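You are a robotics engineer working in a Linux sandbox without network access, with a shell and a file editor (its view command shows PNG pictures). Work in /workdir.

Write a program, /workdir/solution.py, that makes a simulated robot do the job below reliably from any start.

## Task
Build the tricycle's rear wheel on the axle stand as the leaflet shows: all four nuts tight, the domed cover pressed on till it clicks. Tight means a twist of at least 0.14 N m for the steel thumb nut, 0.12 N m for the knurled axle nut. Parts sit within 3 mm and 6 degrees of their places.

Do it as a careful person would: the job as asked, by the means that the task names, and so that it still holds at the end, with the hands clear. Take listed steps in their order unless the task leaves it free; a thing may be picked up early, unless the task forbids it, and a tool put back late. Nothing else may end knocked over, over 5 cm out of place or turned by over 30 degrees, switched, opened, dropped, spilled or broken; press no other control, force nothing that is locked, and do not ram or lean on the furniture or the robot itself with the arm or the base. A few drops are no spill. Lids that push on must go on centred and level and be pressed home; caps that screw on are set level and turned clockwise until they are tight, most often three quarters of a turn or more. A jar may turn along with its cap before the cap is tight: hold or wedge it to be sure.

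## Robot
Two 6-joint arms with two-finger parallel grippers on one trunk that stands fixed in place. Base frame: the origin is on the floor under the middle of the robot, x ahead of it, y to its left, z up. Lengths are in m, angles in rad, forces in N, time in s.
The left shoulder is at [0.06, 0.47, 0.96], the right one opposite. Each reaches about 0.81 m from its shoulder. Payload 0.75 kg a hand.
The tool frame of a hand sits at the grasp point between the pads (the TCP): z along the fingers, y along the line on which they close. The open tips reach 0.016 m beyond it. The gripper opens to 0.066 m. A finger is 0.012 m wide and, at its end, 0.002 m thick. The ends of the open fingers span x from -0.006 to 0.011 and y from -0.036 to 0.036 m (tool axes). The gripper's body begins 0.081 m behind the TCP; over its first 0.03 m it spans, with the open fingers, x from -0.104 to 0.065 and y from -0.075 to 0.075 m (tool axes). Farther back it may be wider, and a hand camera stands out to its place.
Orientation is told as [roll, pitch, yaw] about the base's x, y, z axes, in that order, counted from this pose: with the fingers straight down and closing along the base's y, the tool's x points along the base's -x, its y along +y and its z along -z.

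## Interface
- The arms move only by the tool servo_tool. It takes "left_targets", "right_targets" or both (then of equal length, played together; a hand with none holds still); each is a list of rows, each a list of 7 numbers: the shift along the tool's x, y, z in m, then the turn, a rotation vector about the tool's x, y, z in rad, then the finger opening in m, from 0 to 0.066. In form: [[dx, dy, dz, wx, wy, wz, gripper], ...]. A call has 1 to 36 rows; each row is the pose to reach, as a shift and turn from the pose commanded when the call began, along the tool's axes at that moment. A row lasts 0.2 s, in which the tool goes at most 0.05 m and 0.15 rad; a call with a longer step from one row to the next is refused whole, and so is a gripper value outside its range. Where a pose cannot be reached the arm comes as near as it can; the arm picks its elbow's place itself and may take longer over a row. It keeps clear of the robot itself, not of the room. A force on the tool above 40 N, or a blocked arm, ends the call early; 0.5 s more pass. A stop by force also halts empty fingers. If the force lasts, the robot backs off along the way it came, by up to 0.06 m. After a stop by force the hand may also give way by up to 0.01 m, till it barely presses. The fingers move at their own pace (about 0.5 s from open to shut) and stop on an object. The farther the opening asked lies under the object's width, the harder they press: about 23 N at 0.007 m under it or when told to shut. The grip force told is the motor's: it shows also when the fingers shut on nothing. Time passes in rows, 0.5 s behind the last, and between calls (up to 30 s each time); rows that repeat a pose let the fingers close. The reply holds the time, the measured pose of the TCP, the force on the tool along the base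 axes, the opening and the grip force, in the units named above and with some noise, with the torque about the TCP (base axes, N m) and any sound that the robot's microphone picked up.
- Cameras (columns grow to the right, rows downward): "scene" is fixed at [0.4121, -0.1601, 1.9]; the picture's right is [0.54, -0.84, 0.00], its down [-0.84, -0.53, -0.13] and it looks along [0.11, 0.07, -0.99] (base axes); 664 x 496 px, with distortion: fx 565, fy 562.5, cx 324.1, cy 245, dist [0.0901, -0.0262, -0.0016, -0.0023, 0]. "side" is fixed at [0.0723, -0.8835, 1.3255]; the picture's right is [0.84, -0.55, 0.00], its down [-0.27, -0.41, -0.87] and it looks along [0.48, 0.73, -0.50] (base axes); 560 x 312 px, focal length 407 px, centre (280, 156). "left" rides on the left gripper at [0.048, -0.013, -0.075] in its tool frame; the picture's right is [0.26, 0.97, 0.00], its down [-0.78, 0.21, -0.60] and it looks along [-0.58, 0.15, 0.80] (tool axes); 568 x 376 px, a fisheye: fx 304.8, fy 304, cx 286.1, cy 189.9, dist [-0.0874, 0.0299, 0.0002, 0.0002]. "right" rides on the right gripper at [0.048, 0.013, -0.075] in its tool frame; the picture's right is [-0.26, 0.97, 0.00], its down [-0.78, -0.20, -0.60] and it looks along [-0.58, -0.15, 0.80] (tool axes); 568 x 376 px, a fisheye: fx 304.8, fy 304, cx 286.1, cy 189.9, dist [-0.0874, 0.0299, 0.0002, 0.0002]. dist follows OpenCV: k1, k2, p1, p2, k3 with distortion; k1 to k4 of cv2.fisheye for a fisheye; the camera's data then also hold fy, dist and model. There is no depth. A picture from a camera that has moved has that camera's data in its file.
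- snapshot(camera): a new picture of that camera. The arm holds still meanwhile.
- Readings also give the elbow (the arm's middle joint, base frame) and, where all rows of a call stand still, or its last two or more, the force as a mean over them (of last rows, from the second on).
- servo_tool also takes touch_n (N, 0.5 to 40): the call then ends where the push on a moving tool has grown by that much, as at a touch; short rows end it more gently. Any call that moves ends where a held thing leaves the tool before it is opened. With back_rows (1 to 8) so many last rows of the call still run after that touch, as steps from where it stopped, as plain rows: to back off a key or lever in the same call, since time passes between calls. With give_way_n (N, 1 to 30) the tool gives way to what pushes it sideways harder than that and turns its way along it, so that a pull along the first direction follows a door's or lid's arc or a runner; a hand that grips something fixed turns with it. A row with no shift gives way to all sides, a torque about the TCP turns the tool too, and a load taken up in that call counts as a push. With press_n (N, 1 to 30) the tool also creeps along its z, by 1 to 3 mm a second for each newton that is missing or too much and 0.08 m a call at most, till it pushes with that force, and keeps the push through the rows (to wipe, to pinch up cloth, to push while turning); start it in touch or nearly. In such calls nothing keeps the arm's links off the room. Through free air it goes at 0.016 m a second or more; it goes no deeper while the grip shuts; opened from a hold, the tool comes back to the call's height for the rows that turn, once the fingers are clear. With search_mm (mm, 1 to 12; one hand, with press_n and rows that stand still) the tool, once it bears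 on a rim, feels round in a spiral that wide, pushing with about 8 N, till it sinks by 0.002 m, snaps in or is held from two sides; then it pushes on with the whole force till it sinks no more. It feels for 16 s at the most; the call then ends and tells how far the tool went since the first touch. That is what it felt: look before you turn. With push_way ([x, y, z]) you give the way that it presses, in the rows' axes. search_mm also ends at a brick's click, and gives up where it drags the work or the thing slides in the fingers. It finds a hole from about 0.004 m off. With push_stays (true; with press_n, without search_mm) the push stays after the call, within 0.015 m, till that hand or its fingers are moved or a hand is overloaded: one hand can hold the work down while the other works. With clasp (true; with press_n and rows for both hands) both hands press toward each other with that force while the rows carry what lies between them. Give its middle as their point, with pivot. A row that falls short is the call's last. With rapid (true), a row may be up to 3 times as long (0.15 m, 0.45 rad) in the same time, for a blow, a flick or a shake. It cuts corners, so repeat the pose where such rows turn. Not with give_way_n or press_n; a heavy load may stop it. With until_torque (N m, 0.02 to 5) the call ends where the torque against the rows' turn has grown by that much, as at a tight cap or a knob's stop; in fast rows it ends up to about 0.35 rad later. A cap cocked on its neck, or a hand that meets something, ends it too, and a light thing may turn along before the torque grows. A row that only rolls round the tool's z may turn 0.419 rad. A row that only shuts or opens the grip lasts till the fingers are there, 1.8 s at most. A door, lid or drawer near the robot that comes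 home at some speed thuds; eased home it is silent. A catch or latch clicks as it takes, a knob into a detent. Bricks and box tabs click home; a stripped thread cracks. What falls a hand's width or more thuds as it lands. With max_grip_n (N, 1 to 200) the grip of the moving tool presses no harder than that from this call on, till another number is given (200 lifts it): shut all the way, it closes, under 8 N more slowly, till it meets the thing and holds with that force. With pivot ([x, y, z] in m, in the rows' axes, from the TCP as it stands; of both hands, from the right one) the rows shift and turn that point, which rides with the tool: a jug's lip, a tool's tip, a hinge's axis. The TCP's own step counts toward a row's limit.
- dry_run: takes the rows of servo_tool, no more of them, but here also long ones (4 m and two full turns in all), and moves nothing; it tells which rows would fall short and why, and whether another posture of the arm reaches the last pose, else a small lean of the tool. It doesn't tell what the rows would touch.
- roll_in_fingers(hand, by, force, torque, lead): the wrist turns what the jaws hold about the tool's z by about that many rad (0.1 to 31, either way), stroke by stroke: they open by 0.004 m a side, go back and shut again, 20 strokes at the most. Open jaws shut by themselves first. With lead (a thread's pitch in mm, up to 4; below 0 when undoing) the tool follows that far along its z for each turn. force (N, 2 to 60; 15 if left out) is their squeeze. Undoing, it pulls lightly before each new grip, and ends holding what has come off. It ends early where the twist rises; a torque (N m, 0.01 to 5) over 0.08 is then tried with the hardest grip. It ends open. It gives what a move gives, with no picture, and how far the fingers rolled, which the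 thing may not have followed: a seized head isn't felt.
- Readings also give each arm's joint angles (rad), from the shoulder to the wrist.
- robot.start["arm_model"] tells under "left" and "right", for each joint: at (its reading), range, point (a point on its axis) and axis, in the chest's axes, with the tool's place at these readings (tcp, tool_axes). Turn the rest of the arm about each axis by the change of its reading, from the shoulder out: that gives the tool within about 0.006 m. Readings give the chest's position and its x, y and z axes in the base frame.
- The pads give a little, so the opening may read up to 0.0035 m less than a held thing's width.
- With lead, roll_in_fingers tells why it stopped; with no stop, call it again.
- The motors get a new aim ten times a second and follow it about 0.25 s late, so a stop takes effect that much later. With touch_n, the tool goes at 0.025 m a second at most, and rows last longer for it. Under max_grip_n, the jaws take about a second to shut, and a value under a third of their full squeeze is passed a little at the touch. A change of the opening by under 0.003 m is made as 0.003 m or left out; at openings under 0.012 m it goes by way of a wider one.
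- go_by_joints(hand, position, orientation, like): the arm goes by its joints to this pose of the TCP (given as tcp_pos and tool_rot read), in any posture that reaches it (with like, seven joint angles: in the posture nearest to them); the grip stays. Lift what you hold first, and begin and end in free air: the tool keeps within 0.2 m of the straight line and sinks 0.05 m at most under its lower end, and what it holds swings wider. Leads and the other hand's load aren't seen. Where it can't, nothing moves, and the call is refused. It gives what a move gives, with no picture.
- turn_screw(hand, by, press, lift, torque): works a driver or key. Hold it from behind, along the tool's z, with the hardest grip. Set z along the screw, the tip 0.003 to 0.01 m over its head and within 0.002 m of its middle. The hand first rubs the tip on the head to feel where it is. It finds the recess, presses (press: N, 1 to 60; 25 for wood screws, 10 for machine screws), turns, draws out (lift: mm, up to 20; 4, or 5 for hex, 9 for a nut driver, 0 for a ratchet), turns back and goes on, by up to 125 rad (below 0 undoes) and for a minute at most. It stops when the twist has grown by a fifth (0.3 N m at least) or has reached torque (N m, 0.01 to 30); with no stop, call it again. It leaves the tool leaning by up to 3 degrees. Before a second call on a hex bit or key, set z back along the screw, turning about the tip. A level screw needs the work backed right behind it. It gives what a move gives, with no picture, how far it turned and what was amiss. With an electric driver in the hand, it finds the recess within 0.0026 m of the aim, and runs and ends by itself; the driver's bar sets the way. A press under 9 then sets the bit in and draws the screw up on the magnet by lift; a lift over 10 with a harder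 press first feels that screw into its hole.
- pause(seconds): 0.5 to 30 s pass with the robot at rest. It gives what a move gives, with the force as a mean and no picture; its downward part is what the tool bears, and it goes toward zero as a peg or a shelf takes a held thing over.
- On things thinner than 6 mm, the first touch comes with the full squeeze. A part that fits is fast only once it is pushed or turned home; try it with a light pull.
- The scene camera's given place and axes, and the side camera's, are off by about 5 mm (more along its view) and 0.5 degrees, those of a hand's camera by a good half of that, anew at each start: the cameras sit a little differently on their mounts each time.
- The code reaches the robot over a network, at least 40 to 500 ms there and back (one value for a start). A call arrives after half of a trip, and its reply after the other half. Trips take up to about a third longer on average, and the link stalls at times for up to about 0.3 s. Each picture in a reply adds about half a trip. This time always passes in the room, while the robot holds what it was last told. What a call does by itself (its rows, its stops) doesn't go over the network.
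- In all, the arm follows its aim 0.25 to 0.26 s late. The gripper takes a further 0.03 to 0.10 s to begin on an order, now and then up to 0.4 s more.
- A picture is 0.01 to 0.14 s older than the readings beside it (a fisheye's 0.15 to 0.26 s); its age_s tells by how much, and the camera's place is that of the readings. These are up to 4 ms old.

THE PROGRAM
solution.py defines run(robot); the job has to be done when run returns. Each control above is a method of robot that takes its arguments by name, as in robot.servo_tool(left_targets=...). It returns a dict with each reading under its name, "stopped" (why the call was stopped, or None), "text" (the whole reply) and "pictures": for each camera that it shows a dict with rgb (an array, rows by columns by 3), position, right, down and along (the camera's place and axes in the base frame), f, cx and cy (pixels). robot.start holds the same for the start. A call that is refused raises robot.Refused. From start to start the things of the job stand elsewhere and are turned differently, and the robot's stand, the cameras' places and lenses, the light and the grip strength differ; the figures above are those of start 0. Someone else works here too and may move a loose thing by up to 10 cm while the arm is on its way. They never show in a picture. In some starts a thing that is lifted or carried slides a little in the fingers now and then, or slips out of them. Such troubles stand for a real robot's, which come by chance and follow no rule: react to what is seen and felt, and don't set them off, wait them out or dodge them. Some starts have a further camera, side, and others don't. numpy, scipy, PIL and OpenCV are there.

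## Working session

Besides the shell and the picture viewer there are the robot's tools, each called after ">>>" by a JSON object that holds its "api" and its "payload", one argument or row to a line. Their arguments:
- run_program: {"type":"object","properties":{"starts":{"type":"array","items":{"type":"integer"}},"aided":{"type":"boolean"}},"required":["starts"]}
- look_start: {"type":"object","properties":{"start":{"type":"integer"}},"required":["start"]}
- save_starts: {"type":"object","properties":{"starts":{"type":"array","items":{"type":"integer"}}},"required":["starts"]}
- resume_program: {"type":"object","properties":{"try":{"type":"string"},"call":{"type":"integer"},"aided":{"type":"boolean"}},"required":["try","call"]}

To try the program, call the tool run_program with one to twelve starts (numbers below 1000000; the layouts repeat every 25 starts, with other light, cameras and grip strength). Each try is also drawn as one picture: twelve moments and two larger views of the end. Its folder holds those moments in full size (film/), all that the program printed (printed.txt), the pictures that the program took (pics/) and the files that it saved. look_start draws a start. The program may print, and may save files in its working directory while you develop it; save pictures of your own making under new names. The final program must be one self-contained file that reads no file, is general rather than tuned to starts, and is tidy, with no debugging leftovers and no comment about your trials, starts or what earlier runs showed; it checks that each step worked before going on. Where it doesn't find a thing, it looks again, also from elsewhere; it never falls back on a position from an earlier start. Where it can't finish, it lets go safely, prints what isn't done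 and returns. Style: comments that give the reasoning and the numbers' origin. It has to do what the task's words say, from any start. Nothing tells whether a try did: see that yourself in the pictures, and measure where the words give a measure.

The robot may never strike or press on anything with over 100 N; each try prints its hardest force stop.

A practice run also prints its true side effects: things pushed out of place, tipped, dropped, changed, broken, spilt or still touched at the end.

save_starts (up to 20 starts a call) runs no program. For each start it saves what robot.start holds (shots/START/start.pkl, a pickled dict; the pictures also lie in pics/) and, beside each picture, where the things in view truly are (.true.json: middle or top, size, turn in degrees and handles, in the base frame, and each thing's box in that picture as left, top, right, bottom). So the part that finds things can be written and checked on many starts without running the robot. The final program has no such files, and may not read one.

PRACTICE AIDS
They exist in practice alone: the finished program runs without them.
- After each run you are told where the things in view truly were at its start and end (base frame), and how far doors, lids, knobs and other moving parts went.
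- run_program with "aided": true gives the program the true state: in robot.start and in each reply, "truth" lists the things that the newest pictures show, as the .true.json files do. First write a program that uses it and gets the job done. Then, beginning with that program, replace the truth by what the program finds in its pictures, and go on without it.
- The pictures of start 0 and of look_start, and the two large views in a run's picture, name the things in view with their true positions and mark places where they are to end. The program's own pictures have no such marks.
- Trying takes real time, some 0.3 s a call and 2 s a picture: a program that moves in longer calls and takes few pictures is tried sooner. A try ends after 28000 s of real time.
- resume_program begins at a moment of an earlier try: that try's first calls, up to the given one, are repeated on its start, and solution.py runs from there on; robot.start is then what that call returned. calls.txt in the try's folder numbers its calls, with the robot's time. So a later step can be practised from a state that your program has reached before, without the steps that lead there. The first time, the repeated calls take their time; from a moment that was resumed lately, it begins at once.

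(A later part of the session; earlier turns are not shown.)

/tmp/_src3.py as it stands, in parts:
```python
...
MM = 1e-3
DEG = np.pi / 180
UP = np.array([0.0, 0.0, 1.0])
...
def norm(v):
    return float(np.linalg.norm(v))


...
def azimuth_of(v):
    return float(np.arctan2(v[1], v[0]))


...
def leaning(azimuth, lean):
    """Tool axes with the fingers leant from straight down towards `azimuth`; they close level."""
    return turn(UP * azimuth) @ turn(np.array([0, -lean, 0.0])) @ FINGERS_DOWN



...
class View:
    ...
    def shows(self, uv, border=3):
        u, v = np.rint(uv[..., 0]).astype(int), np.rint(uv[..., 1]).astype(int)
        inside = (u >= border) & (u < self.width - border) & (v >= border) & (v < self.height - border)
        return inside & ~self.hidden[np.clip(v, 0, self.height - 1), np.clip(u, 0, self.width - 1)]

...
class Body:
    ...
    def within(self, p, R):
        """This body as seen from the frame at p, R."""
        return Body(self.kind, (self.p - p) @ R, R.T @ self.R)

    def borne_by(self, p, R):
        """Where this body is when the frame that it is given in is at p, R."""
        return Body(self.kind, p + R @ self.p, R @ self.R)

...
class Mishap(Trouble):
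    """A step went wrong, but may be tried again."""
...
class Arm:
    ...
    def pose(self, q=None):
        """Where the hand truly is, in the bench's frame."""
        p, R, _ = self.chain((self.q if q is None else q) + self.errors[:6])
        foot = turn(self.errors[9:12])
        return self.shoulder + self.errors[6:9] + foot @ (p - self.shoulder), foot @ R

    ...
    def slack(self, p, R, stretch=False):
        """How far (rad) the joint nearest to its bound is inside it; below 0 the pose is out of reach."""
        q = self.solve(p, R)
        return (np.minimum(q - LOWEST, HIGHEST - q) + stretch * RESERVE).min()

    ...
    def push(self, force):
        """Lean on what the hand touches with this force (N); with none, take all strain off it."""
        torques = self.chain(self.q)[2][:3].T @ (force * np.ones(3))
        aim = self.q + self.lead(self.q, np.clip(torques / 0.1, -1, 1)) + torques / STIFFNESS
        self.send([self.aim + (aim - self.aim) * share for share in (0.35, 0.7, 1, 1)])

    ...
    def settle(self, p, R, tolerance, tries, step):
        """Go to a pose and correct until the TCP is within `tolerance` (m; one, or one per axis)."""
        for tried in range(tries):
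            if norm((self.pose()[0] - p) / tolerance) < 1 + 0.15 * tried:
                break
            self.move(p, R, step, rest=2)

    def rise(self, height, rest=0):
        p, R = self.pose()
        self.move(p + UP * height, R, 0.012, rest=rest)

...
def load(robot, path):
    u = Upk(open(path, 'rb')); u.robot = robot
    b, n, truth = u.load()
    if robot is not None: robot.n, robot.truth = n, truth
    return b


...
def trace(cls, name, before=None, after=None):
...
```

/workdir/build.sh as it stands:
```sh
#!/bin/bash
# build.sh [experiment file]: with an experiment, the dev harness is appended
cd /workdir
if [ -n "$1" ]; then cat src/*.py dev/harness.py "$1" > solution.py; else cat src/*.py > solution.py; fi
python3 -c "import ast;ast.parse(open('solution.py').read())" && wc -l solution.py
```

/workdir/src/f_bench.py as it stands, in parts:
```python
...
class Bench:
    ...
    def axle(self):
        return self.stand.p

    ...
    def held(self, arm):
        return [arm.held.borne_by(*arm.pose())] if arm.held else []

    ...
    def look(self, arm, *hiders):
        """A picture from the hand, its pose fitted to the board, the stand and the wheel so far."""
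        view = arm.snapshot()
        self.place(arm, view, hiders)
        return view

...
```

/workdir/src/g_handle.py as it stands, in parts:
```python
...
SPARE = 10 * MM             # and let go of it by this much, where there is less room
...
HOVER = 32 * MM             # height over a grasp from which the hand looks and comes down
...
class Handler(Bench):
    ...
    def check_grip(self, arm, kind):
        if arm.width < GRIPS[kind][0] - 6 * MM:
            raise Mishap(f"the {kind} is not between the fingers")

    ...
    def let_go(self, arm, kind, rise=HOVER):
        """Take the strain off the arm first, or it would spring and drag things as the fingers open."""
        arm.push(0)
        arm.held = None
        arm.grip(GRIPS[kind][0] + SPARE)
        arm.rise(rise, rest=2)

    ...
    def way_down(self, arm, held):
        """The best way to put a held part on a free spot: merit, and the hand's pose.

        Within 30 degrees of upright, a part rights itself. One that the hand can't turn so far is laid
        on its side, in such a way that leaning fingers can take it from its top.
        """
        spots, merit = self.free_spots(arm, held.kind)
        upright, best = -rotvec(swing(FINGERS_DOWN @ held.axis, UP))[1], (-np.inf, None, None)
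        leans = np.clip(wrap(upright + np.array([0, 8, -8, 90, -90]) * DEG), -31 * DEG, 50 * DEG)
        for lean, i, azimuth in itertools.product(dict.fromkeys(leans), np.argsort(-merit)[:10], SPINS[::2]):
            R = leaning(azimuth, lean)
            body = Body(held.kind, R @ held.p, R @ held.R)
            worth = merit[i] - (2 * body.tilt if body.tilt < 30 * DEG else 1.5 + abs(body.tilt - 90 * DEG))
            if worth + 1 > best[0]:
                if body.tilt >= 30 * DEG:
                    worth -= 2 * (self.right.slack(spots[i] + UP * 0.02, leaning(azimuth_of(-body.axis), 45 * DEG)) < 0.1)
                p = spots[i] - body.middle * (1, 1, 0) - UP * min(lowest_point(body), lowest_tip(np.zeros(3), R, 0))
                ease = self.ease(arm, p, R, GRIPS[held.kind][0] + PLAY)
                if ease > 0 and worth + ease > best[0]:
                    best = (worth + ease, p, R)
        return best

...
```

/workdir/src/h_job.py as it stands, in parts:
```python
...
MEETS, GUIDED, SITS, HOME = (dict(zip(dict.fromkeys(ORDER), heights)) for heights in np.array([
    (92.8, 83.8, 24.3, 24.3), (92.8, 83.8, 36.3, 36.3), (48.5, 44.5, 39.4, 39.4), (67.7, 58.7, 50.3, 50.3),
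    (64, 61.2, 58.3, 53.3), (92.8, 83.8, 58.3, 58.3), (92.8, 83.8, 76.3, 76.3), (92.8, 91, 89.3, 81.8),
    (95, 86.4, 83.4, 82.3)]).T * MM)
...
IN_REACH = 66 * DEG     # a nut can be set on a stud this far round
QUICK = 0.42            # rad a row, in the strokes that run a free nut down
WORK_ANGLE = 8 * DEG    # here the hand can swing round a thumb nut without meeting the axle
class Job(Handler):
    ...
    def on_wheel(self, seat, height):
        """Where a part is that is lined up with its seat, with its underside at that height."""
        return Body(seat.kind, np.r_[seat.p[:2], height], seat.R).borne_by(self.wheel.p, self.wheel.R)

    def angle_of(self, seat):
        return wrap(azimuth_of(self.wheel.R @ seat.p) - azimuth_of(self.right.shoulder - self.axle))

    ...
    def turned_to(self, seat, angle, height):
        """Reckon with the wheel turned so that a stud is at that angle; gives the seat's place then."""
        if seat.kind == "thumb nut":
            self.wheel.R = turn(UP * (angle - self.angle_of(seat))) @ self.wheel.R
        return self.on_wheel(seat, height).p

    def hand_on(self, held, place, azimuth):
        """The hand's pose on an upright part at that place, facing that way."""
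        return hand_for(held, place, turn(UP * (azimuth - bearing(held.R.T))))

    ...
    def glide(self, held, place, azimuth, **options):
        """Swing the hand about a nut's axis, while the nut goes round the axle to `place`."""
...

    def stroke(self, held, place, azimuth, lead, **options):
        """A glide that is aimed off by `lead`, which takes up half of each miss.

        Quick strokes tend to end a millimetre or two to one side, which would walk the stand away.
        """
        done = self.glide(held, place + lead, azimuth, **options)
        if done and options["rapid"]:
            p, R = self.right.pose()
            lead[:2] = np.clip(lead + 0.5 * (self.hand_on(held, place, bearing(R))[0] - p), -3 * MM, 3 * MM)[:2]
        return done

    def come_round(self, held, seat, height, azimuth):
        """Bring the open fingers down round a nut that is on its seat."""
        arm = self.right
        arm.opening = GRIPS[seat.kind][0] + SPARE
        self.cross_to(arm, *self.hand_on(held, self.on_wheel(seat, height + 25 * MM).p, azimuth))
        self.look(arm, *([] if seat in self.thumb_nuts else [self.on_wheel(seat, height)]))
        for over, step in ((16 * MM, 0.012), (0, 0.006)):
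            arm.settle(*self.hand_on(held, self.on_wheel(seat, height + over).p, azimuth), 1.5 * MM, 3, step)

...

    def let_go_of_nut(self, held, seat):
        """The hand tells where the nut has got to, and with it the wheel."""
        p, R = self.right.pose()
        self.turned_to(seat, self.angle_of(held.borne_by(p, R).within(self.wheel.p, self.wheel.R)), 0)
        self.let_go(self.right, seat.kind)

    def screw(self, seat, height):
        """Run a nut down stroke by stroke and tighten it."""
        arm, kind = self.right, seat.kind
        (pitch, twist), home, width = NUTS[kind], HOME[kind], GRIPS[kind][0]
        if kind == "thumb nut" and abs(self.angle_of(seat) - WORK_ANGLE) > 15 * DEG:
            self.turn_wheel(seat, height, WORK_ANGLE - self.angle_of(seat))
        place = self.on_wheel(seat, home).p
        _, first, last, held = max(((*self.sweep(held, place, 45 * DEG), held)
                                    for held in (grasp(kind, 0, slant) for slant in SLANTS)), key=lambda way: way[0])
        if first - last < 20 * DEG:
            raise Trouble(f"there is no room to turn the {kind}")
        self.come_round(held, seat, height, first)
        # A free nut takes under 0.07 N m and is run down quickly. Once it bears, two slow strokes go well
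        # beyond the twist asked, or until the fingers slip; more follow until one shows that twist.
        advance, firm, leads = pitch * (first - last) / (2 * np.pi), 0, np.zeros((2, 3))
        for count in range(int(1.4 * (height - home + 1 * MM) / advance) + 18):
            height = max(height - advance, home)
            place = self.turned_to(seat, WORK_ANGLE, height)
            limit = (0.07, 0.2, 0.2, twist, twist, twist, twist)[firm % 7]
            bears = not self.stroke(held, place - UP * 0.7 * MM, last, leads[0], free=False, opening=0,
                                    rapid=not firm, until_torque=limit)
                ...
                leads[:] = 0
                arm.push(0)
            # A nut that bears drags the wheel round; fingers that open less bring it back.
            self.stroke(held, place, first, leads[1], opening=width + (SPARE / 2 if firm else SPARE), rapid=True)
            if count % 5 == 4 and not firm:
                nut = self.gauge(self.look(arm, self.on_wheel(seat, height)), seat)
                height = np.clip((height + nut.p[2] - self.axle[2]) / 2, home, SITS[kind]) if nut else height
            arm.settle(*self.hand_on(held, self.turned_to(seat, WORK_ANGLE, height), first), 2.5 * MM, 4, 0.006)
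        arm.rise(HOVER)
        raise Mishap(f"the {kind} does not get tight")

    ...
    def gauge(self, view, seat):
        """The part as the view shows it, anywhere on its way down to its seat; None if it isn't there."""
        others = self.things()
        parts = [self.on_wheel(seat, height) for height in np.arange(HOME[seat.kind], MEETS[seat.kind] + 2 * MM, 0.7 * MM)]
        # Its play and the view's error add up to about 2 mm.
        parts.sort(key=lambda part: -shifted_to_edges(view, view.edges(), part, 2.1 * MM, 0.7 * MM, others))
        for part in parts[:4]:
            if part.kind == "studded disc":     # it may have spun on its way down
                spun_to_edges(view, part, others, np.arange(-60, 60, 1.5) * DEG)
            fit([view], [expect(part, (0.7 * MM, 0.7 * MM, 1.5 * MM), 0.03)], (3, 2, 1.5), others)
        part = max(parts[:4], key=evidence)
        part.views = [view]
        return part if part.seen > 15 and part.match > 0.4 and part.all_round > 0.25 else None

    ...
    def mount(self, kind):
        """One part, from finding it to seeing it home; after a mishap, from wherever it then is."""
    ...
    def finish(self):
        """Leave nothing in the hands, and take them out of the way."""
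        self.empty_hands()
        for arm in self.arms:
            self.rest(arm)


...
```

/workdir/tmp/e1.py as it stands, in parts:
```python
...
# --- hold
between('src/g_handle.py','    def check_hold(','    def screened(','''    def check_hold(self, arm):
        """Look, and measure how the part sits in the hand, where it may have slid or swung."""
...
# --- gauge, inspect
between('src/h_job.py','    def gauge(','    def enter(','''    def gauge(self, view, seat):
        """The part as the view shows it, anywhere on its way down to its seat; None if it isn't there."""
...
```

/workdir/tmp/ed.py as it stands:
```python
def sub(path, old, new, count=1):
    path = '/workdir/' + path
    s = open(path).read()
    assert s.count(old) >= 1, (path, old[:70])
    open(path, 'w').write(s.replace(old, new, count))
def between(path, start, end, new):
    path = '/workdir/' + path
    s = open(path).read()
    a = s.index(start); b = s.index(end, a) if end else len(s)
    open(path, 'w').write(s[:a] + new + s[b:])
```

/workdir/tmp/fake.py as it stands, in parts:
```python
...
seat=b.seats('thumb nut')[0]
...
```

```bash
cd /workdir; cat src/e_find.py; cat dev/harness.py; cat tmp/ag2.py tmp/walk.py tmp/ed.py
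```

```text
# ------------------------------------------------------ finding things in pictures

BIG = ("studded disc", "tyre", "drilled disc")
SMALL = ("collar", "thumb nut", "bush", "washer", "axle nut", "cover")
COUNT = {"thumb nut": 3}    # one of each other part
EITHER_WAY_UP = ("collar", "washer", "axle nut", "tyre")


def top_view(view, image, origin, half, pitch):
    """`image` laid on the level plane through the body `origin`: values, places, where it is seen."""
    x, y = np.meshgrid(*(np.arange(-h, h, pitch) for h in half), indexing="ij")
    places = origin.p + np.dstack([x, y, 0 * x]) @ origin.R.T
    uv = view.project(places)
    seen = view.shows(uv, 1) & ((places - view.p) @ view.R[:, 2] > 0.02)
    return view.sample(uv, image), places, seen


def peaks(score, apart, least, most):
    """Indices of the highest local maxima."""
    rows, columns = np.nonzero((score >= cv2.dilate(score, np.ones((apart, apart)))) & (score > least))
    order = np.argsort(-score[rows, columns])[:most]
    return rows[order], columns[order]


def has_colour(kind, rgb):
    """From 0 to 1, how much each pixel has that thing's colour. Ratios stand any light."""
    r, g, b = np.moveaxis(rgb + 1, -1, 0)
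    if kind == "board":
        value = np.minimum(((r - b) / (r + b) - 0.1) / 0.08, (1.5 - r / g) / 0.1) * (r > 0.7 * np.median(r))
    elif kind == "tyre":
        value = (0.85 * np.median(r) - np.maximum(r, g)) / (0.2 * np.median(r))
    else:
        value = (r / g - 1.4) / 0.2
    return np.clip(value, 0, 1).astype(np.float32)


def colour_places(view, kind, origin, half, yaw=0.0):
    """The likeliest places of a large thing: its colour within its outline and not around it."""
    pitch = 5 * MM
    colour, places, seen = top_view(view, has_colour(kind, view.smooth), origin, half, pitch)
    x, y = np.mgrid[-90:91, -90:91] * pitch
    if kind == "board":
        x, y = np.abs(x * np.cos(yaw) + y * np.sin(yaw)), np.abs(y * np.cos(yaw) - x * np.sin(yaw))
        inside, outside = (x < 0.16) & (y < 0.39), (x < 0.2) & (y < 0.43)
    else:
        radius, r = RADIUS[kind], np.hypot(x, y)[66:-66, 66:-66]
        inside, outside = (r < radius) & (r > (0.066 if kind == "tyre" else 0)), r < radius + 0.03
    kernel = inside / inside.sum() - (outside & ~inside) / (outside & ~inside).sum()
    score = cv2.filter2D((colour - 0.5) * seen, -1, kernel.astype(np.float32), borderType=cv2.BORDER_CONSTANT)
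    best = peaks(score, 11, 0.12, 4)
    return list(zip(score[best], places[best]))


def align_by_wood(view, board, things):
    """Bring a view that is off by degrees to where it shows wood just where the bare board is."""
    pitch, half = 4 * MM, np.array([0.2, 0.44])
    x, y = np.meshgrid(*(np.arange(-h, h, pitch) for h in half))
    bare = ((np.abs(x) < 0.16) & (np.abs(y) < 0.39)).ravel()
    X = board.p + np.c_[x.ravel(), y.ravel(), 0 * x.ravel()] @ board.R.T
    for body in things:
        bare &= ~body.shape.blocks((X - body.p) @ body.R, (view.p - body.p) @ body.R)
    plan = cv2.GaussianBlur(bare.reshape(x.shape).astype(np.float32), (0, 0), 1)
    uv = np.mgrid[4:view.width:9, 4:view.height:9].reshape(2, -1).T.astype(float)
    uv = uv[view.shows(uv)]
    wood, rays = has_colour("board", view.sample(uv)) - 0.5, view.rays(uv)
    mean, cov, random = np.zeros(6), 2 * view.cov, np.random.default_rng(0)
    for _ in range(12):     # draw poses, keep the best tenth, and draw again about those
        moves = random.multivariate_normal(mean, cov, 300)
        sight = rays @ Rotation.from_rotvec(-moves[:, 3:]).as_matrix() @ board.R
        eye = ((view.p + moves[:, :3] - board.p) @ board.R)[:, None]
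        hits = eye[..., :2] + sight[..., :2] * eye[..., 2:] / np.maximum(-sight[..., 2:], 1e-3)
        score = view.sample((hits + half) / pitch, plan) @ wood - 0.1 * (moves @ view.prior[2] * moves).sum(1)
        best = moves[np.argsort(-score)[:30]]
        mean, cov = best.mean(0), 1.3 * np.cov(best.T) + 0.1 * cov
    view.p, view.R = view.p + mean[:3], turn(mean[3:]) @ view.R


def blobs(view, origin, half):
    """Places that differ in colour from what lies around them, over about a small part's width."""
    rgb, places, seen = top_view(view, view.smooth, origin, half, 2 * MM)
    sight = view.p - places
    distance = np.linalg.norm(sight, axis=2)
    seen &= (distance < 0.48) & (sight[..., 2] > 0.35 * distance)
    if not seen.any():
        return []
    rgb = np.clip(rgb, 0, 255).astype(np.uint8)
    nearest = distance_transform_edt(~seen, return_distances=False, return_indices=True)
    rgb = rgb[tuple(nearest)]       # what isn't seen counts as its nearest neighbour that is
    ground = cv2.medianBlur(rgb, 41).astype(np.float32)     # a median keeps the board's edge
    odd = np.minimum(np.linalg.norm(rgb - ground, axis=2) / (ground.mean(2) + 30) / 0.45, 1) * seen
    score = np.zeros(seen.shape, np.float32)
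    for width in (4, 7):    # a blob falls off in all directions, a stripe or an edge only in one
        smooth = cv2.GaussianBlur(odd.astype(np.float32), (0, 0), width)
        xx, yy, xy = (cv2.Sobel(smooth, cv2.CV_32F, *order, scale=width ** 2 / 4) for order in ((2, 0), (0, 2), (1, 1)))
        score = np.maximum(score, (-(xx + yy) / 2 - np.hypot((xx - yy) / 2, xy)) * seen)
    best = peaks(score, 11, 0.11, 20)
    return list(zip(score[best], places[best]))


def shifted_to_edges(view, field, body, radius, pitch, others=()):
    """Slide a guess over the level plane to where the picture's edges agree best; gives its merit."""
    pixel = norm(body.p - view.p) / view.focal[0]
    local, uv, normal, _ = visible_edges(view, body, others, max(3, RADIUS.get(body.kind, 0.1) / pixel / 8))
    if len(uv) < 12:
        return -np.inf
    steps = np.arange(-radius, radius + 1e-9, pitch)
    shifts = np.array([(x, y, 0) for x in steps for y in steps])
    if body.kind in SMALL:      # a small part moves in the picture without changing its form
        uv = uv + (view.project(body.middle + shifts) - view.project(body.middle))[:, None]
    else:
        uv = view.project(body.p + local @ body.R.T + shifts[:, None])
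    score = edge_agreement(view, field, uv, normal)
    body.p = body.p + shifts[score.argmax()]
    return score.max() * np.sqrt(len(normal))


def spun_to_edges(view, disc, others, spins):
    """Turn a disc by that one of `spins` which lays its three studs or holes on the picture's edges."""
    start, scores = disc.R, []
    for spin in spins:
        disc.R = start @ turn(UP * spin)
        local, uv, normal, _ = visible_edges(view, disc, others, 2)
        near = np.abs(np.hypot(local[:, 0], local[:, 1]) - STUD_CIRCLE) < 11 * MM
        agreement = edge_agreement(view, view.edges(), uv[near], normal[near]) if near.any() else 0
        scores.append((agreement - 0.05) * near.sum() * (1 - 0.1 * abs(spin) / spins[-1]))
    if max(scores) > 4:
        start = start @ turn(UP * spins[np.argmax(scores)])
    disc.R = start


def evidence(view, handicap=0.0):
    """After a fit: outline that lies on edges speaks for a pose, beyond the share that does so by chance."""
    return (view.match - 0.25 - handicap) * view.seen


def colour_fits(view, body):
    """Tells apart what has nearly the same outline: the black collar from the brass nut, and so on."""
    angle = np.arange(24) * np.pi / 12
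    ring = np.c_[np.cos(angle), np.sin(angle), 0 * angle]

    def colours(X):
        uv = view.project(X)
        return view.sample(uv[view.shows(uv)]) + 1

    # The upper face shows a part's own colour; the sides of bright metal mirror the wood.
    face = body.middle + body.axis * np.sign(body.axis[2]) * HEIGHT[body.kind] / 2 * (abs(body.axis[2]) > 0.5)
    r = RADIUS[body.kind] * (0.88 if body.kind == "tyre" else 0.7)
    own, around = colours(face + r * ring @ body.R.T), colours(body.middle + 2.4 * r * ring)
    if len(own) < 4 or len(around) < 4:
        return False
    red, green, blue = np.median(own, 0)
    light, yellow = green / np.median(around), (green - blue) / (green + blue)
    if body.kind.endswith("disc"):
        return red > 1.4 * green
    if body.kind in ("collar", "tyre"):
        return light < 0.9 and yellow < 0.22
    if body.kind == "axle nut":
        return red < 1.9 * green and (yellow > 0.09 or green > 235)     # glare bleaches the brass
    if body.kind in ("washer", "cover"):
        middle = colours(face + np.vstack([ring * r * MM for r in (2, 5, 8)]) @ body.R.T)
        if len(middle) and (middle.std(0).max() > 0.1 * middle.mean()) != (body.kind == "washer"):
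            return False    # the one has a hole, the other is plain
    return yellow < 0.27 and (light > 0.62 or body.kind in ("thumb nut", "washer"))


# ===================================================================== dev harness
import pickle, os, time, sys, traceback
np.set_printoptions(precision=1, suppress=True, linewidth=200)
NAME={'black axle collar':'collar','studded wheel disc':'studded disc','solid tyre':'tyre','drilled wheel disc':'drilled disc','nylon wheel bush':'bush','thick axle washer':'washer','steel thumb nut':'thumb nut','knurled axle nut':'axle nut','domed axle cover':'cover','axle stand':'stand','wheel board':'board'}


class Log:
    def __init__(s, robot):
        s.r, s.start, s.Refused, s.n, s.log, s.truth, s.t = robot, robot.start, robot.Refused, 0, [], {}, 0
        s.pic, s.first_truth = 0, None
        s.take(robot.start)

    def take(s, rep):
        s.t = rep.get('t', s.t)
        s.last_truth = rep.get('truth') or []
        for t in s.last_truth:
            if t['name'] not in s.truth: s.truth[t['name']] = t

    def __getattr__(s, n):
        if n.startswith('__'): raise AttributeError(n)
        def f(**kw):
            rep = getattr(s.r, n)(**kw)
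            s.n += 1
            s.take(rep)
            s.log.append(dict(n=s.n, call=n, kw=kw, rep={k: v for k, v in rep.items() if k != 'pictures'}))
            if rep.get('stopped') and 'torque grew' not in rep['stopped']: print('!  [%d] stopped: %s' % (s.n, rep['stopped'][:110]))
            if rep.get('heard'): print('%s  [%d] heard %s' % (' ' if rep['heard'] == 'snap' else '!', s.n, rep['heard']))
            return rep
        return f


class Pk(pickle.Pickler):
    def persistent_id(s, o):
        if isinstance(o, Log): return ('robot',)
        if isinstance(o, View) and not getattr(o, 'keep', 0): return ('none',)
        if isinstance(o, Shape) and any(v is o for v in SHAPES.values()): return ('shape', [k for k, v in SHAPES.items() if v is o][0])
        if isinstance(o, type) and o.__name__ in ('Shape', 'Bench', 'Handler', 'Arm', 'Body', 'View', 'Job') : return ('class', o.__name__)
        return None


class Upk(pickle.Unpickler):
    def persistent_load(s, i):
        return None if i[0] == 'none' else s.robot if i[0] == 'robot' else SHAPES[i[1]] if i[0] == 'shape' else globals()[i[1]]


def save(b, tag):
    with open('state_%s.pkl' % tag, 'wb') as f: Pk(f).dump((b, b.robot.n, b.robot.truth))
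    print('== state %s at call %d, t=%.0f, cpu=%.0f' % (tag, b.robot.n, b.robot.t, time.process_time()))


def load(robot, path):
    u = Upk(open(path, 'rb')); u.robot = robot
    b, n, truth = u.load()
    if robot is not None: robot.n, robot.truth = n, truth
    return b


def true_of(b, p):
    w = b.robot.truth['thick axle washer']['centre']
    S = np.array([w[0] + 0.15, w[1] - 0.23, 0.7487])
    yaw = wrap(azimuth_of(b.board.R[:, 0]), np.pi)
    return S + turn(-UP * yaw) @ (p - b.board.p - b.board.R @ AXLE)


def compare(b, things):
    for t in things:
        k = NAME.get(t['name'])
        if k in (None, 'stand', 'board'): continue
        c = [x for x in b.loose if x.kind == k]
        x = min(c, key=lambda x: norm(true_of(b, x.middle) - t['centre']), default=None)
        if x is None or norm(true_of(b, x.middle) - t['centre']) > 0.03: print('   MISSING', k, t['centre'], t.get('tilt'))
        else:
            e = (true_of(b, x.middle) - t['centre']) * 1e3
            tl = x.tilt / DEG
            if k in EITHER_WAY_UP: tl = min(tl, 180 - tl)
            if norm(e[:2]) > 2 or abs(e[2]) > 2.5 or abs(tl - (t.get('tilt') or 0)) > 4: print('   %s err %s tilt %.0f/%s m %.2f' % (k, e, tl, t.get('tilt'), x.match))
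    if len(b.loose + b.built) != 11: print('   count', len(b.loose + b.built), [x.kind for x in b.loose])


def show(view, bodies, name, scale=2, crop=None, hiders=(), gain=1.0):
    im = np.clip(view.rgb[..., ::-1] * gain, 0, 255).astype(np.uint8)
    x0, y0, x1, y1 = [int(c) for c in crop] if crop is not None else (0, 0, view.width, view.height)
    x0 = max(x0, 0); y0 = max(y0, 0)
    im = cv2.resize(im[y0:y1, x0:x1], None, fx=scale, fy=scale, interpolation=cv2.INTER_CUBIC)
    for i, b in enumerate(bodies):
        l, uv, n, num = visible_edges(view, b, list(bodies) + list(hiders))
        for u in uv:
            c = ((u - (x0, y0) + 0.5) * scale - 0.5)
            cv2.circle(im, (int(c[0] * 16), int(c[1] * 16)), 12 if scale >= 2 else 8, [(255, 255, 0), (255, 0, 255), (0, 255, 0), (0, 255, 255)][i % 4], -1, cv2.LINE_AA, 4)
    if name: cv2.imwrite(name + '.jpg', im, [cv2.IMWRITE_JPEG_QUALITY, 92])
    return im


_look = Bench.look
def look(self, arm, *a, **k):
    view = _look(self, arm, *a, **k)
    view.call = self.robot.n
    with open('view_%03d.pkl' % view.call, 'wb') as f:
        v = copy.copy(view); v.rgb = np.clip(v.rgb, 0, 255).astype(np.uint8); v.smooth = v.field = None; v.keep = 1
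        Pk(f).dump((v, self))
    return view
Bench.look = look


class Tee:
    """everything goes to out.txt; only lines that start with ! are printed"""
    def __init__(s, out): s.out, s.f, s.buf = out, open('out.txt', 'w'), ''
    def write(s, t):
        s.f.write(t); s.f.flush(); s.buf += t
        while '\n' in s.buf:
            line, s.buf = s.buf.split('\n', 1)
            if line.startswith(('!', 'Trying', 'Stopped', 'The ')): s.out.write(line + '\n')
    def flush(s): pass


_run = run
def run(robot):
    pickle.dump(robot.start, open('start.pkl', 'wb'))
    robot = Log(robot)
    sys.stdout = Tee(sys.stdout)
    try:
        go(robot)
    except Exception:
        traceback.print_exc(file=sys.stdout); print('! crashed', traceback.format_exc().split('\n')[-2])
    finally:
        pickle.dump(robot.log, open('log.pkl', 'wb'))
        print('!end: calls %d t=%.0f cpu=%.0f' % (robot.n, robot.t, time.process_time()))


def truth_of(b, body):
    e = true_of(b, body.middle)
    c = [t for t in b.robot.last_truth if NAME.get(t['name']) == body.kind]
    t = min(c, key=lambda t: norm(e - t['centre']), default=None)
    if t is None: return ''
    return 'est-true %s z %.1f tilt %s yaw %s' % ((e - t['centre']) * 1e3, t['foot_top_z'][0] * 1e3 - 748.7, t['tilt'], t['yaw'])


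def trace(cls, name, before=None, after=None):
    f = getattr(cls, name)
    def g(self, *a, **k):
        x = before(self, *a, **k) if before else None
        r = f(self, *a, **k)
        if after: after(self, x, r, *a, **k)
        return r
    setattr(cls, name, g)

def say(b, *a): print(' [%d]' % b.robot.n, *a)
def frame(arm): return turn(UP * bearing(arm.pose()[1]))

def t_survey(b, x, r):
    say(b, 'survey: missing', b.missing())
    if b.robot.first_truth and not b.built and not hasattr(b, 'surveyed'): b.surveyed = 1; compare(b, b.robot.first_truth)
trace(Bench, 'survey', after=t_survey)
def t_board(b, x, r, pic): b.robot.first_truth = b.robot.last_truth
trace(Bench, 'find_board', after=t_board)
def t_place(b, x, r, arm, view, *a):
    if not view.placed: say(b, 'view not placed')
    elif norm(b.axle - x) > 1.2 * MM: say(b, 'stand shifted', (b.axle - x) / MM, 'match %.2f/%.2f' % (view.match, view.stand.match))
trace(Bench, 'place', lambda b, *a: b.axle.copy(), t_place)
def t_pick(b, arm, part, held, giver=None):
    R = hand_for(held, part.p, part.R)[1]
    say(b, 'pick', part.kind, arm.side, 'at', (part.p - b.axle) / MM, 'tilt %.0f' % (part.tilt / DEG), 'slant %.0f az %.0f' % (np.arccos(-held.R[2, 2]) / DEG, bearing(R) / DEG), 'seat ease %.2f' % (b.best_seat(held, b.seats(part.kind))[0] if b.seats(part.kind) else -1))
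trace(Handler, 'pick', t_pick)
def t_close(b, x, r, arm, kind):
    if not getattr(b, 'screwing', 0): say(b, '  closed %.1f of %.1f' % (arm.width / MM, GRIPS[kind][0] / MM), b.robot.log[-1]['rep'][arm.side + '_gripper_force'], 'moved', (arm.pose()[0] - x) @ frame(arm) / MM)
trace(Handler, 'close_on', lambda b, arm, kind: arm.pose()[0], t_close)
def t_hold(b, old, body, arm):
    R = arm.pose()[1]
    say(b, '  hold m %.2f/%.2f n %d' % (body.match, body.all_round, body.seen), 'shift', R @ (arm.held.middle - old.middle) @ frame(arm) / MM, 'turn', R @ rotvec(arm.held.R @ old.R.T) @ frame(arm) / DEG, 'w %.1f' % (arm.width / MM), truth_of(b, b.held(arm)[0]))
trace(Handler, 'check_hold', lambda b, arm: arm.held, t_hold)
trace(Handler, 'set_down', lambda b, arm: say(b, 'set down', arm.side))
def t_settle(arm, n, r, p, R, *a):
    e = (arm.pose()[0] - p) @ frame(arm) / MM
    print('      settle', arm.robot.n - n, e, rotvec(arm.pose()[1] @ R.T) @ frame(arm) / DEG) if norm(e) > 1.5 and arm.robot.n - n else 0
    STATS.append((arm.robot.n - n, norm(e)))
STATS = []
trace(Arm, 'settle', lambda arm, *a: arm.robot.n, t_settle)
def where(b, seat):
    h, = b.held(b.right); s = b.on_wheel(seat, 0); F = frame(b.right)
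    return '%s tilt %s' % ((h.p - s.p) @ F / MM, rotvec(h.R @ s.R.T) @ F / DEG)
trace(Job, 'put_on', lambda b, seat: say(b, 'put on', seat.kind, 'ease %.2f' % b.best_seat(b.right.held, [seat])[0], 'angle %.0f' % (b.angle_of(seat) / DEG) * (seat.kind == 'thumb nut')))
for _n in ('line_up', 'wiggle', 'slide_on'):
    trace(Job, _n, after=lambda b, x, r, seat, *a, n=_n: say(b, ' ', n, where(b, seat)))
def t_gauge(b, x, part, view, seat):
    say(b, '  gauge', part and 'm %.2f/%.2f n %d %s tilt %.1f %s' % (part.match, part.all_round, part.seen, (part.p - b.on_wheel(seat, 0).p) / MM, part.tilt / DEG, truth_of(b, part)))
trace(Job, 'gauge', after=t_gauge)
def t_glide(b, x, r, held, place, azimuth, **k):
    arm = b.right; p, R = arm.pose(); rep = b.robot.log[-1]['rep']
    d = (p - b.hand_on(held, place, bearing(R))[0]) @ turn(UP * azimuth_of(place - arm.shoulder)) / MM
    if not r or norm(d) > globals().get('DMIN', 7) or k.get('until_torque', 0) > 0.07 or not getattr(b, 'screwing', 0):
        say(b, '  glide', k.get('until_torque', ''), 'STOP' * (not r), 'az %.0f -> %.0f (%.0f)' % (x / DEG, bearing(R) / DEG, azimuth / DEG), d, 'Tz %.2f w %.1f t %.1f' % (rep['right_torque'][2], arm.width / MM, rep['t']))
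    b.turned = getattr(b, 'turned', 0) + (x - bearing(R)) * (arm.opening == 0)
trace(Job, 'glide', lambda b, *a, **k: bearing(b.right.pose()[1]), t_glide)
def t_screw(b, *a): b.screwing, b.turned = 1, 0; say(b, 'screw')
def t_screwed(b, *a): b.screwing = 0; say(b, 'tight after %.1f turns' % (b.turned / 2 / np.pi))
trace(Job, 'screw', t_screw, t_screwed)
trace(Job, 'turn_wheel', lambda b, seat, h, by: say(b, 'turn wheel from %.0f by %.0f' % (b.angle_of(seat) / DEG, by / DEG)), lambda b, x, r, seat, h, by: say(b, '  now at %.0f' % (b.angle_of(seat) / DEG)))
trace(Job, 'press_dome', lambda b, seat: print('! press dome'))
trace(Arm, 'push', lambda arm, f: print('   push', f) if norm(f) else 0)
trace(Job, 'enter', after=lambda b, x, r, seat: save(b, '%02d' % len(b.built)))
trace(Job, 'start', after=lambda b, x, r: save(b, '00'))
trace(Job, 'recover', lambda b: save(b, 'mishap%d' % b.robot.n))

def final(b):
    """truth of the finished wheel"""
    b.robot.snapshot(camera='scene'); T = b.robot.last_truth
    S = [t for t in T if t['name'] == 'axle stand']
    s = np.array(STATS); print('settles', len(s), 'mean tries %.2f' % s[:, 0].mean(), 'err pct', np.percentile(s[:, 1], (50, 90, 100))) if len(s) else 0
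    for t in T:
        if NAME.get(t['name']): print('  truth', NAME[t['name']], (np.array(t['centre']) - true_of(b, b.axle)) * 1e3, 'tilt', t['tilt'], 'z %.1f' % (t['foot_top_z'][0] * 1e3 - 748.7))
trace(Job, 'finish', after=lambda b, x, r: final(b) if b.robot.truth else 0)

def resume(robot, path, recover=False):
    b = load(robot, path)
    robot.first_truth = None
    try:
        if recover: b.recover()
        for kind in ORDER[len(b.built):]: b.mount(kind)
        print('The wheel is built')
    except Trouble as t: print('Stopped', t)
    b.finish()
import sys; sys.path.insert(0,'/workdir/dev')
from again import *
np.set_printoptions(precision=1,suppress=True,linewidth=200)
def patch(g):
    g['say']=lambda *a:0; g['print']=lambda *a,**k:0
    def stand(b):
        t=[t for t in b.robot.last_truth if t['name']=='studded wheel disc']
        return t and np.array(t[0]['centre'][:2])*1e3
    def off(b,held,place):
        p,R=b.right.pose(); return (p-b.hand_on(held,place,g['bearing'](R))[0])@g['turn'](g['UP']*g['azimuth_of'](place-b.right.shoulder))*1e3
    def after(b,x,r,held,place,az,lead,**k):
        F=g['turn'](g['UP']*g['azimuth_of'](place-b.right.shoulder))
        print(b.robot.n,'FWD' if k.get('opening')==0 else '  back','az %.0f'%np.degrees(az),'start',x,'end',off(b,held,place),'lead',(lead@F)[:2]*1e3,'w %.1f'%(b.right.width*1e3),'STOP'*(not r))
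    g['trace'](g['Job'],'stroke',lambda b,held,place,az,lead,**k:off(b,held,place),after)
    def gauged(b,x,part,view,seat):
        if part is not None and getattr(b,'screwing',0):
            p,R=b.right.hand_in(view); F=g['turn'](g['UP']*g['bearing'](R))
            print('      nut from pinch (ahead, left, up)',(part.p+part.axis*g['GRIPS'][seat.kind][1]-p-R@g['PINCH'])@F*1e3,'true stand',stand(b))
    g['trace'](g['Job'],'gauge',after=gauged)
again(sys.argv[1],patch,int(sys.argv[3]),sys.argv[2])
import sys,glob,pickle,re,numpy as np
np.set_printoptions(precision=0,suppress=True)
for run in sorted(glob.glob('/workdir/runs/%s'%sys.argv[1])):
    L=pickle.load(open(run+'/log.pkl','rb')); st={}
    for e in L:
        for t in e['rep'].get('truth') or []:
            if t['name']=='axle stand': st[e['n']]=np.array(t['centre'][:2])*1e3
    txt=open(run+'/out.txt').read()
    marks=[(int(m[2]),m[1]) for m in re.finditer(r'== state (\d\d) at call (\d+)',txt)]
    s0=st[min(st)]; out=[]; last=s0
    for n,tag in marks:
        k=max(k for k in st if k<=n); d=st[k]-last; last=st[k]
        if np.linalg.norm(d)>1.5: out.append('%s:%s'%(tag,d))
    print(run[-2:],' '.join(out))
def sub(path, old, new, count=1):
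    path = '/workdir/' + path
    s = open(path).read()
    assert s.count(old) >= 1, (path, old[:70])
    open(path, 'w').write(s.replace(old, new, count))
def between(path, start, end, new):
    path = '/workdir/' + path
    s = open(path).read()
    a = s.index(start); b = s.index(end, a) if end else len(s)
    open(path, 'w').write(s[:a] + new + s[b:])
```

```bash
cd /workdir; cp -r src old/src_0545; python3 tmp/walk.py '039_*'; grep -h "settle" runs/039_*/out.txt | wc -l; for d in runs/039_*; do awk -v d=${d: -2} '/screw$/{s=1} /tight after/{s=0} s&&/settle/{gsub(/[\[\]]/," "); e=sqrt($3*$3+$4*$4+$5*$5); if (e>4.5) print d, $0}' $d/out.txt; done | head -40; cat dev/again.py
```

```text
53 06:[ 2. -1.] 10:[-11.  -1.]
57 06:[-1. -2.] 10:[-19.  -6.]
58 06:[-2. -3.] 07:[-15. -11.] 10:[-22.  -8.]
63 
64 
65 06:[ 2. -1.] 10:[-21.   9.]
69 05:[2. 0.] 06:[4. 1.] 07:[4. 0.] 10:[-6.  2.]
71 07:[2. 0.] 10:[-9.  4.]
73 05:[-1. -2.] 10:[-1.  3.]
79 
86 05:[2. 0.]
93 06:[2. 0.]
195
53       settle 3  -2.1  1.8 -8.4   0.4 0.6 0.2 
69       settle 3  -1.6  1.4 -5.7    0.4  0.5 -0.2 
71       settle 4  -3.3 -3.6  0.7   -0.  -0.  -0.4 
"""re-run a try's own solution.py on its recorded replies"""
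import sys,glob,json,pickle,os,time,cv2,numpy as np
class End(BaseException): pass
class Again:
    class Refused(Exception): pass
    def __init__(s,run,upto=10**9,first=0):
        s.log=pickle.load(open(run+'/log.pkl','rb')); s.start=pickle.load(open(run+'/start.pkl','rb')); s.upto=upto
        s.i=first; s.k=sum(e['call']=='snapshot' for e in s.log[:first])
        fs=sorted(glob.glob(run+'/pics/*.png'),key=lambda f:int(os.path.basename(f).split('_')[0]))
        s.files=[f for f in fs if not os.path.basename(f).startswith('000')]
    def __getattr__(s,n):
        if n.startswith('__'): raise AttributeError(n)
        def f(**kw):
            if s.i>=min(len(s.log),s.upto): raise End()
            e=s.log[s.i]; s.i+=1
            assert e['call']==n,(s.i,n,e['call'])
            rep=dict(e['rep'])
            if n=='snapshot':
                fn=s.files[s.k]; s.k+=1
                d=json.load(open(fn[:-4]+'.json')); d['rgb']=cv2.imread(fn)[...,::-1].copy(); rep['pictures']={kw['camera']:d}
            return rep
        return f
def again(name,patch=None,upto=10**9,state=None):
    run=os.path.abspath(glob.glob('/workdir/runs/0%s'%name.replace('/','_start'))[0])
    g={'__name__':'sol'}; exec(compile(open(run+'/solution.py').read(),run+'/solution.py','exec'),g)
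    g['save']=lambda *a:0; g['Bench'].look=g['_look']
    import types; m=types.ModuleType('<run_path>'); m.__dict__.update(g); sys.modules['<run_path>']=m
    if patch: patch(g)
    out=sys.stdout; os.makedirs('/tmp/again',exist_ok=True); os.chdir('/tmp/again')
    try:
        if state is None: g['run'](Again(run,upto))
        else:
            import re
            n=int(re.search(r'== state %s at call (\d+)'%state,open(run+'/out.txt').read()).group(1))
            g['resume'](g['Log'](Again(run,upto,n)),run+'/state_%s.pkl'%state)
    except End: pass
    sys.stdout=out; os.chdir('/workdir')
    return g
```

```bash
cd /workdir; sed -n '/state 09/,/state 10/p' runs/039_start65/out.txt | cut -c1-190
```

```text
== state 09 at call 645, t=1344, cpu=144
   real 53 min
 [647] pick axle nut right at [-134.   171.2   -0.1] tilt 0 slant 45 az 40 seat ease 0.73
 [652]   closed 20.6 of 21.0 32.8 moved [-0.1  0.5  0. ]
 [654]   hold m 0.86/0.65 n 109 shift [ 0.2 -0.   0.8] turn [-0.3 -0.2  0. ] w 20.6 est-true [-0.6 -0.9 -0.1] z 33.3 tilt 0 yaw 125.0
 [654] put on axle nut ease 0.73 
 [656]   hold m 0.88/0.65 n 108 shift [ 0.4 -0.  -0.2] turn [0.2 0.2 0. ] w 20.6 est-true [ 0.1 -0.5 -1. ] z 108.3 tilt 0 yaw 98.0
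 [658]   hold m 0.78/0.56 n 110 shift [ 0.2 -0.  -0.1] turn [ 0.1  0.  -0. ] w 20.6 est-true [-0.1 -0.8 -1. ] z 99.3 tilt 1 yaw 98.0
 [663]   hold m 0.75/0.60 n 110 shift [-0.8  0.1  0.2] turn [-0.   0.2  0. ] w 20.6 est-true [-0.1 -0.9 -1.1] z 96.3 tilt 0 yaw 98.0
 [663]   line_up [-1.  -0.2 96.2] tilt [-0.   0.3  0.1]
 [664]   slide_on [ 1.  -0.3 89.5] tilt [ 0.1 -0.2 -0. ]
 [665]   hold m 0.83/0.56 n 109 shift [ 1.  -0.1 -0.3] turn [-0.3  0.3 -0. ] w 20.6 est-true [ 0.3 -0.3 -0.3] z 89.3 tilt 0 yaw 97.0
 [666]   glide   az 13 -> -2 (-2) [ 1.7 -1.3  1.1] Tz 0.09 w 20.6 t 1378.3
 [670]   gauge m 0.64/0.61 n 140 [-0.2 -0.1 89.7] tilt 0.8 est-true [-1.7 -0.5  0.4] z 89.3 tilt 0 yaw 82.0
 [670] screw
 [682]   glide 0.07  az 71 -> -8 (-8) [-1.   7.6  0.3] Tz 0.10 w 20.4 t 1413.8
 [684]   glide 0.07  az 72 -> -8 (-8) [-1.5  8.5  0.3] Tz 0.09 w 20.4 t 1419.8
 [686] stand shifted [-3.9  2.9  0. ] match 0.47/0.37
 [686]   gauge m 0.80/0.65 n 138 [-0.   0.7 87.8] tilt 0.5 est-true [-0.2  0.2 -0.5] z 88.3 tilt 0 yaw 40.0
      settle 1 [ 1.5  0.3 -0.3] [0.  0.  0.4]
 [696]   glide 0.07  az 72 -> -8 (-8) [-1.1  6.6  2. ] Tz 0.06 w 20.4 t 1453.0
 [698] stand shifted [-5.2  1.8  0. ] match 0.46/0.36
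 [698]   gauge m 0.76/0.61 n 140 [ 0.2  0.4 86.3] tilt 0.8 est-true [-1.2 -0.3  0. ] z 86.3 tilt 0 yaw -15.0
 [708]   glide 0.07  az 72 -> -8 (-8) [-1.9  7.1  0.5] Tz 0.10 w 20.4 t 1485.5
 [710] stand shifted [-3.4  1.8  0. ] match 0.46/0.35
 [710]   gauge m 0.72/0.56 n 163 [-0.1  0.1 85.1] tilt 0.5 est-true [-0.9 -0.9 -0.2] z 85.3 tilt 0 yaw -52.0
 [716]   glide 0.07  az 71 -> -8 (-8) [-2.5  7.3 -0.4] Tz 0.07 w 20.4 t 1507.4
 [718]   glide 0.07  az 72 -> -8 (-8) [-1.8  7.   0.6] Tz 0.07 w 20.4 t 1513.6
      settle 1 [ 1.2  1.9 -0.2] [ 0.3 -0.   0.3]
 [721]   glide 0.07  az 72 -> -8 (-8) [-2.3  7.8  0.1] Tz 0.06 w 20.8 t 1521.0
 [723] stand shifted [-7.2  2.1  0. ] match 0.43/0.32
 [723]   gauge m 0.72/0.52 n 143 [ 0.1  0.4 83.5] tilt 0.6 est-true [-0.9 -0.4 -0.8] z 84.3 tilt 0 yaw -93.0
      settle 1 [-1.6 -1.3 -0. ] [ 0.1 -0.2  0. ]
 [736]   gauge m 0.70/0.52 n 161 [-0.4  0.4 82.6] tilt 0.5 est-true [-1.4 -0.6  0.3] z 82.3 tilt 0 yaw -130.0
 [739]   glide 0.07 STOP az 72 -> 8 (-8) [0.6 3.2 1.2] Tz -0.20 w 20.4 t 1569.4
 [743]   glide 0.2 STOP az 72 -> 64 (-8) [-1.1  0.3  0.7] Tz -0.14 w 20.4 t 1576.8
 [746]   glide 0.2 STOP az 72 -> 63 (-8) [-0.   0.6 -1.2] Tz -0.15 w 20.4 t 1581.5
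 [749]   glide 0.12 STOP az 72 -> 69 (-8) [-1.4  0.1 -1.5] Tz -0.17 w 20.4 t 1585.8
 [752] tight after 6.0 turns
 [753]   gauge m 0.55/0.40 n 146 [-0.2  0.3 82.5] tilt 0.1 est-true [-0.8 -1.2  0.2] z 82.3 tilt 0 yaw 115.0
== state 10 at call 753, t=1590, cpu=158
```

```bash
cd /workdir/tmp; cat > e2.py <<'EOF'
from ed import *
P='src/h_job.py'
between(P,'    def stroke(self','    def come_round','')
between(P,'    def let_go_of_nut','    def screw','''    def follow_nut(self, held, seat, height):
        """The hand tells where a gripped nut has got to, and with it the wheel; gives the nut's place."""
        p, R = self.right.pose()
        return self.turned_to(seat, self.angle_of(held.borne_by(p, R).within(self.wheel.p, self.wheel.R)), height)

    def let_go_of_nut(self, held, seat):
        self.follow_nut(held, seat, 0)
        self.let_go(self.right, seat.kind)

''')
between(P,'        # A free nut takes under','        arm.rise(HOVER)\n        raise Mishap(f"the {kind} does not get tight")','''        # A free nut takes under 0.07 N m. Once it bears, two strokes go well beyond the twist asked, or
        # until the fingers slip; more follow until one shows that twist.
        advance, firm = pitch * (first - last) / (2 * np.pi), 0
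        for count in range(int(1.4 * (height - home + 1 * MM) / advance) + 18):
            height = max(height - advance, home)
            place = self.turned_to(seat, WORK_ANGLE, height)
            limit = (0.07, 0.2, 0.2, twist, twist, twist, twist)[firm % 7]
            # Slowly: in a quick stroke the wrist lags, and the hand drags the loose stand along.
            bears = not self.glide(held, place - UP * 0.7 * MM, last, free=False, opening=0, until_torque=limit)
            self.check_grip(arm, kind)
            if bears and firm == 14:
                print(f"The {kind} is as tight as the fingers get it, but they slip before that twist shows.")
            if bears and (limit == twist or firm == 14):
                return self.let_go_of_nut(held, seat)
            firm += firm % 7 > 0 or bears
            if firm:    # a nut that bears drags the wheel round; fingers that open less bring it back
                arm.push(0)
            else:
                place = self.follow_nut(held, seat, height)
            self.glide(held, place, first, opening=width + (SPARE / 2 if firm else SPARE), rapid=True)
            if count % 5 == 4 and not firm:
                nut = self.gauge(self.look(arm, self.on_wheel(seat, height)), seat)
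                height = np.clip((height + nut.p[2] - self.axle[2]) / 2, home, SITS[kind]) if nut else height
            p, R = self.hand_on(held, self.on_wheel(seat, height).p, first)
            arm.settle(p, R, 2.5 * MM, 4, 0.006)
            if norm((arm.pose()[0] - p)[:2]) > 7 * MM:
                raise Mishap(f"the fingers have caught on the {kind}")
''')
sub(P,'QUICK = 0.42            # rad a row, in the strokes that run a free nut down','QUICK = 0.3             # rad a row, in the open fingers\' swing back round a nut')
sub(P,'''        parts = [self.on_wheel(seat, height) for height in np.arange(HOME[seat.kind], MEETS[seat.kind] + 2 * MM, 0.7 * MM)]
''','''        heights = np.arange(HOME[seat.kind], MEETS[seat.kind] + 2 * MM, 0.7 * MM)
        parts = [self.on_wheel(seat, height) for height in heights]
''')
sub('src/g_handle.py','''                    worth -= 2 * (self.right.slack(spots[i] + UP * 0.02, leaning(azimuth_of(-body.axis), 45 * DEG)) < 0.1)
''','''                    from_top = leaning(azimuth_of(-body.axis), 45 * DEG)
                    worth -= 2 * (self.right.slack(spots[i] + UP * 0.02, from_top) < 0.1)
''')
EOF
python3 e2.py; cd ..; cat > exp/walk.py <<'EOF'

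DMIN = 0
def t_walk(b, x, part, view, seat):
    t = [t for t in b.robot.last_truth if t['name'] == 'axle stand']
    if t: print('!  [%d] t=%.0f true stand' % (b.robot.n, b.robot.t), np.array(t[0]['centre'][:2]) * 1e3, t[0]['yaw'])
trace(Job, 'gauge', after=t_walk)
def go(robot):
    b = load(robot, '/workdir/runs/039_start65/state_09.pkl')
    robot.first_truth = None
    b.mount('axle nut')
    b.finish()
EOF
./build.sh exp/walk.py; python3 tmp/fake.py 2>&1 | tail -5
```

```text
2267 solution.py
              ~~~~~^^^^^^^^^^^^^^^^^^^^^
  File "/tmp/_src3.py", line 2195, in t_survey
    if b.robot.first_truth and not b.built and not hasattr(b, 'surveyed'): b.surveyed = 1; compare(b, b.robot.first_truth)
       ^^^^^^^^^^^^^^^^^^^
AttributeError: 'Fake' object has no attribute 'first_truth'. Did you mean: 'last_truth'?
```

```bash
cd /workdir; cat tmp/fake.py; cat dev/lib3.py
```

```text
import sys; sys.path.insert(0,'/workdir/dev')
from lib3 import *
import lib3; lib3.save=lambda *a:0
run=glob.glob('/workdir/runs/037_start60')[0]
class Fake:
    class Refused(Exception): pass
    n=0; last_truth=[]; truth={}; t=0; log=[dict(rep=dict(right_torque=[0,0,0],t=0,right_gripper_force=0,left_gripper_force=0))]; strokes=0
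    def servo_tool(s,**k):
        s.n+=1; side='right' if 'right_targets' in k else 'left'; arm=getattr(s.b,side); row=np.array(k[side+'_targets'][-1])
        p,R,_=arm.chain(arm.aim); q=arm.angles(p+R@row[:3],R@turn(row[3:6])); q=q-arm.lead(q,np.sign(q-arm.q)*(np.abs(q-arm.q)>0.02)); p,R,_=arm.chain(q)
        s.strokes+='until_torque' in k
        return {side+'_tcp_pos':p+np.array([0.001,0,0])*bool(k.get('rapid')),side+'_tool_rot':Rotation.from_matrix(R@FINGERS_DOWN).as_euler('xyz'),side+'_gripper_width':max(row[6],0.019),'stopped':'torque grew' if 'until_torque' in k and s.strokes>12 else None,'text':''}
    def snapshot(s,camera):
        s.n+=1; arm=getattr(s.b,camera); d=load_pic(pics(run,camera)[5]); p,R,_=arm.chain(arm.q); o,A=arm.mount(); d['position']=p+R@o; d['right'],d['down'],d['along']=(R@A).T
        return dict(pictures={camera:d})
f=Fake(); u=Upk(open(run+'/state_04.pkl','rb')); u.robot=f; b,_,_=u.load(); f.b=b; b.setbacks,b.failed=0,[]
seat=b.seats('thumb nut')[0]
b.screw(seat,SITS['thumb nut'])
b.recover()
try: b.take('bush',b.seats('bush'))
except Trouble as t: print('T',t)
import sys,glob,json,pickle,os,time
sys.path.insert(0,'/workdir/dev')
from plot import *
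_src='\n'.join(open(f).read() for f in sorted(glob.glob('/workdir/src/*.py'))+['/workdir/dev/harness.py'])
open('/tmp/_src3.py','w').write(_src)
exec(compile(_src,'/tmp/_src3.py','exec'),globals())
Bench.look=_look
def load_view(f):
    u=Upk(open(f,'rb')); u.robot=None; v,b=u.load()
    v.rgb=v.rgb.astype(np.float32); v.smooth=cv2.GaussianBlur(v.rgb,(0,0),0.6); return v,b
def views_of(run): return sorted(glob.glob(run+'/view_*.pkl'))
def load_pic(f):
    d=json.load(open(f[:-4]+'.json')); d['rgb']=cv2.imread(f)[...,::-1].copy(); return d
def pics(run,cam=None):
    return sorted(glob.glob(run+'/pics/*_%s.png'%(cam or '*')),key=lambda f:int(os.path.basename(f).split('_')[0]))
def start_truth(s):
    d={}
    for f in glob.glob(f'/workdir/shots/{s%25}/pics/*.true.json'):
        for t in json.load(open(f))['things']: d[(t['name'],tuple(t['centre']))]=t
    return list(d.values())
def label(im,text):
    cv2.putText(im,text,(3,14),0,0.5,(0,0,0),3); cv2.putText(im,text,(3,14),0,0.5,(0,255,255),1); return im
Body.seen=0
```

```bash
cd /workdir; sed -i 's/    n=0; last_truth=\[\]/    n=0; first_truth=None; last_truth=[]/' tmp/fake.py; python3 tmp/fake.py 2>&1 | tail -4 | cut -c1-200
```

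```text
 [328] view not placed
 [330] view not placed
 [330] survey: missing 1
T the bush is nowhere to be seen
```

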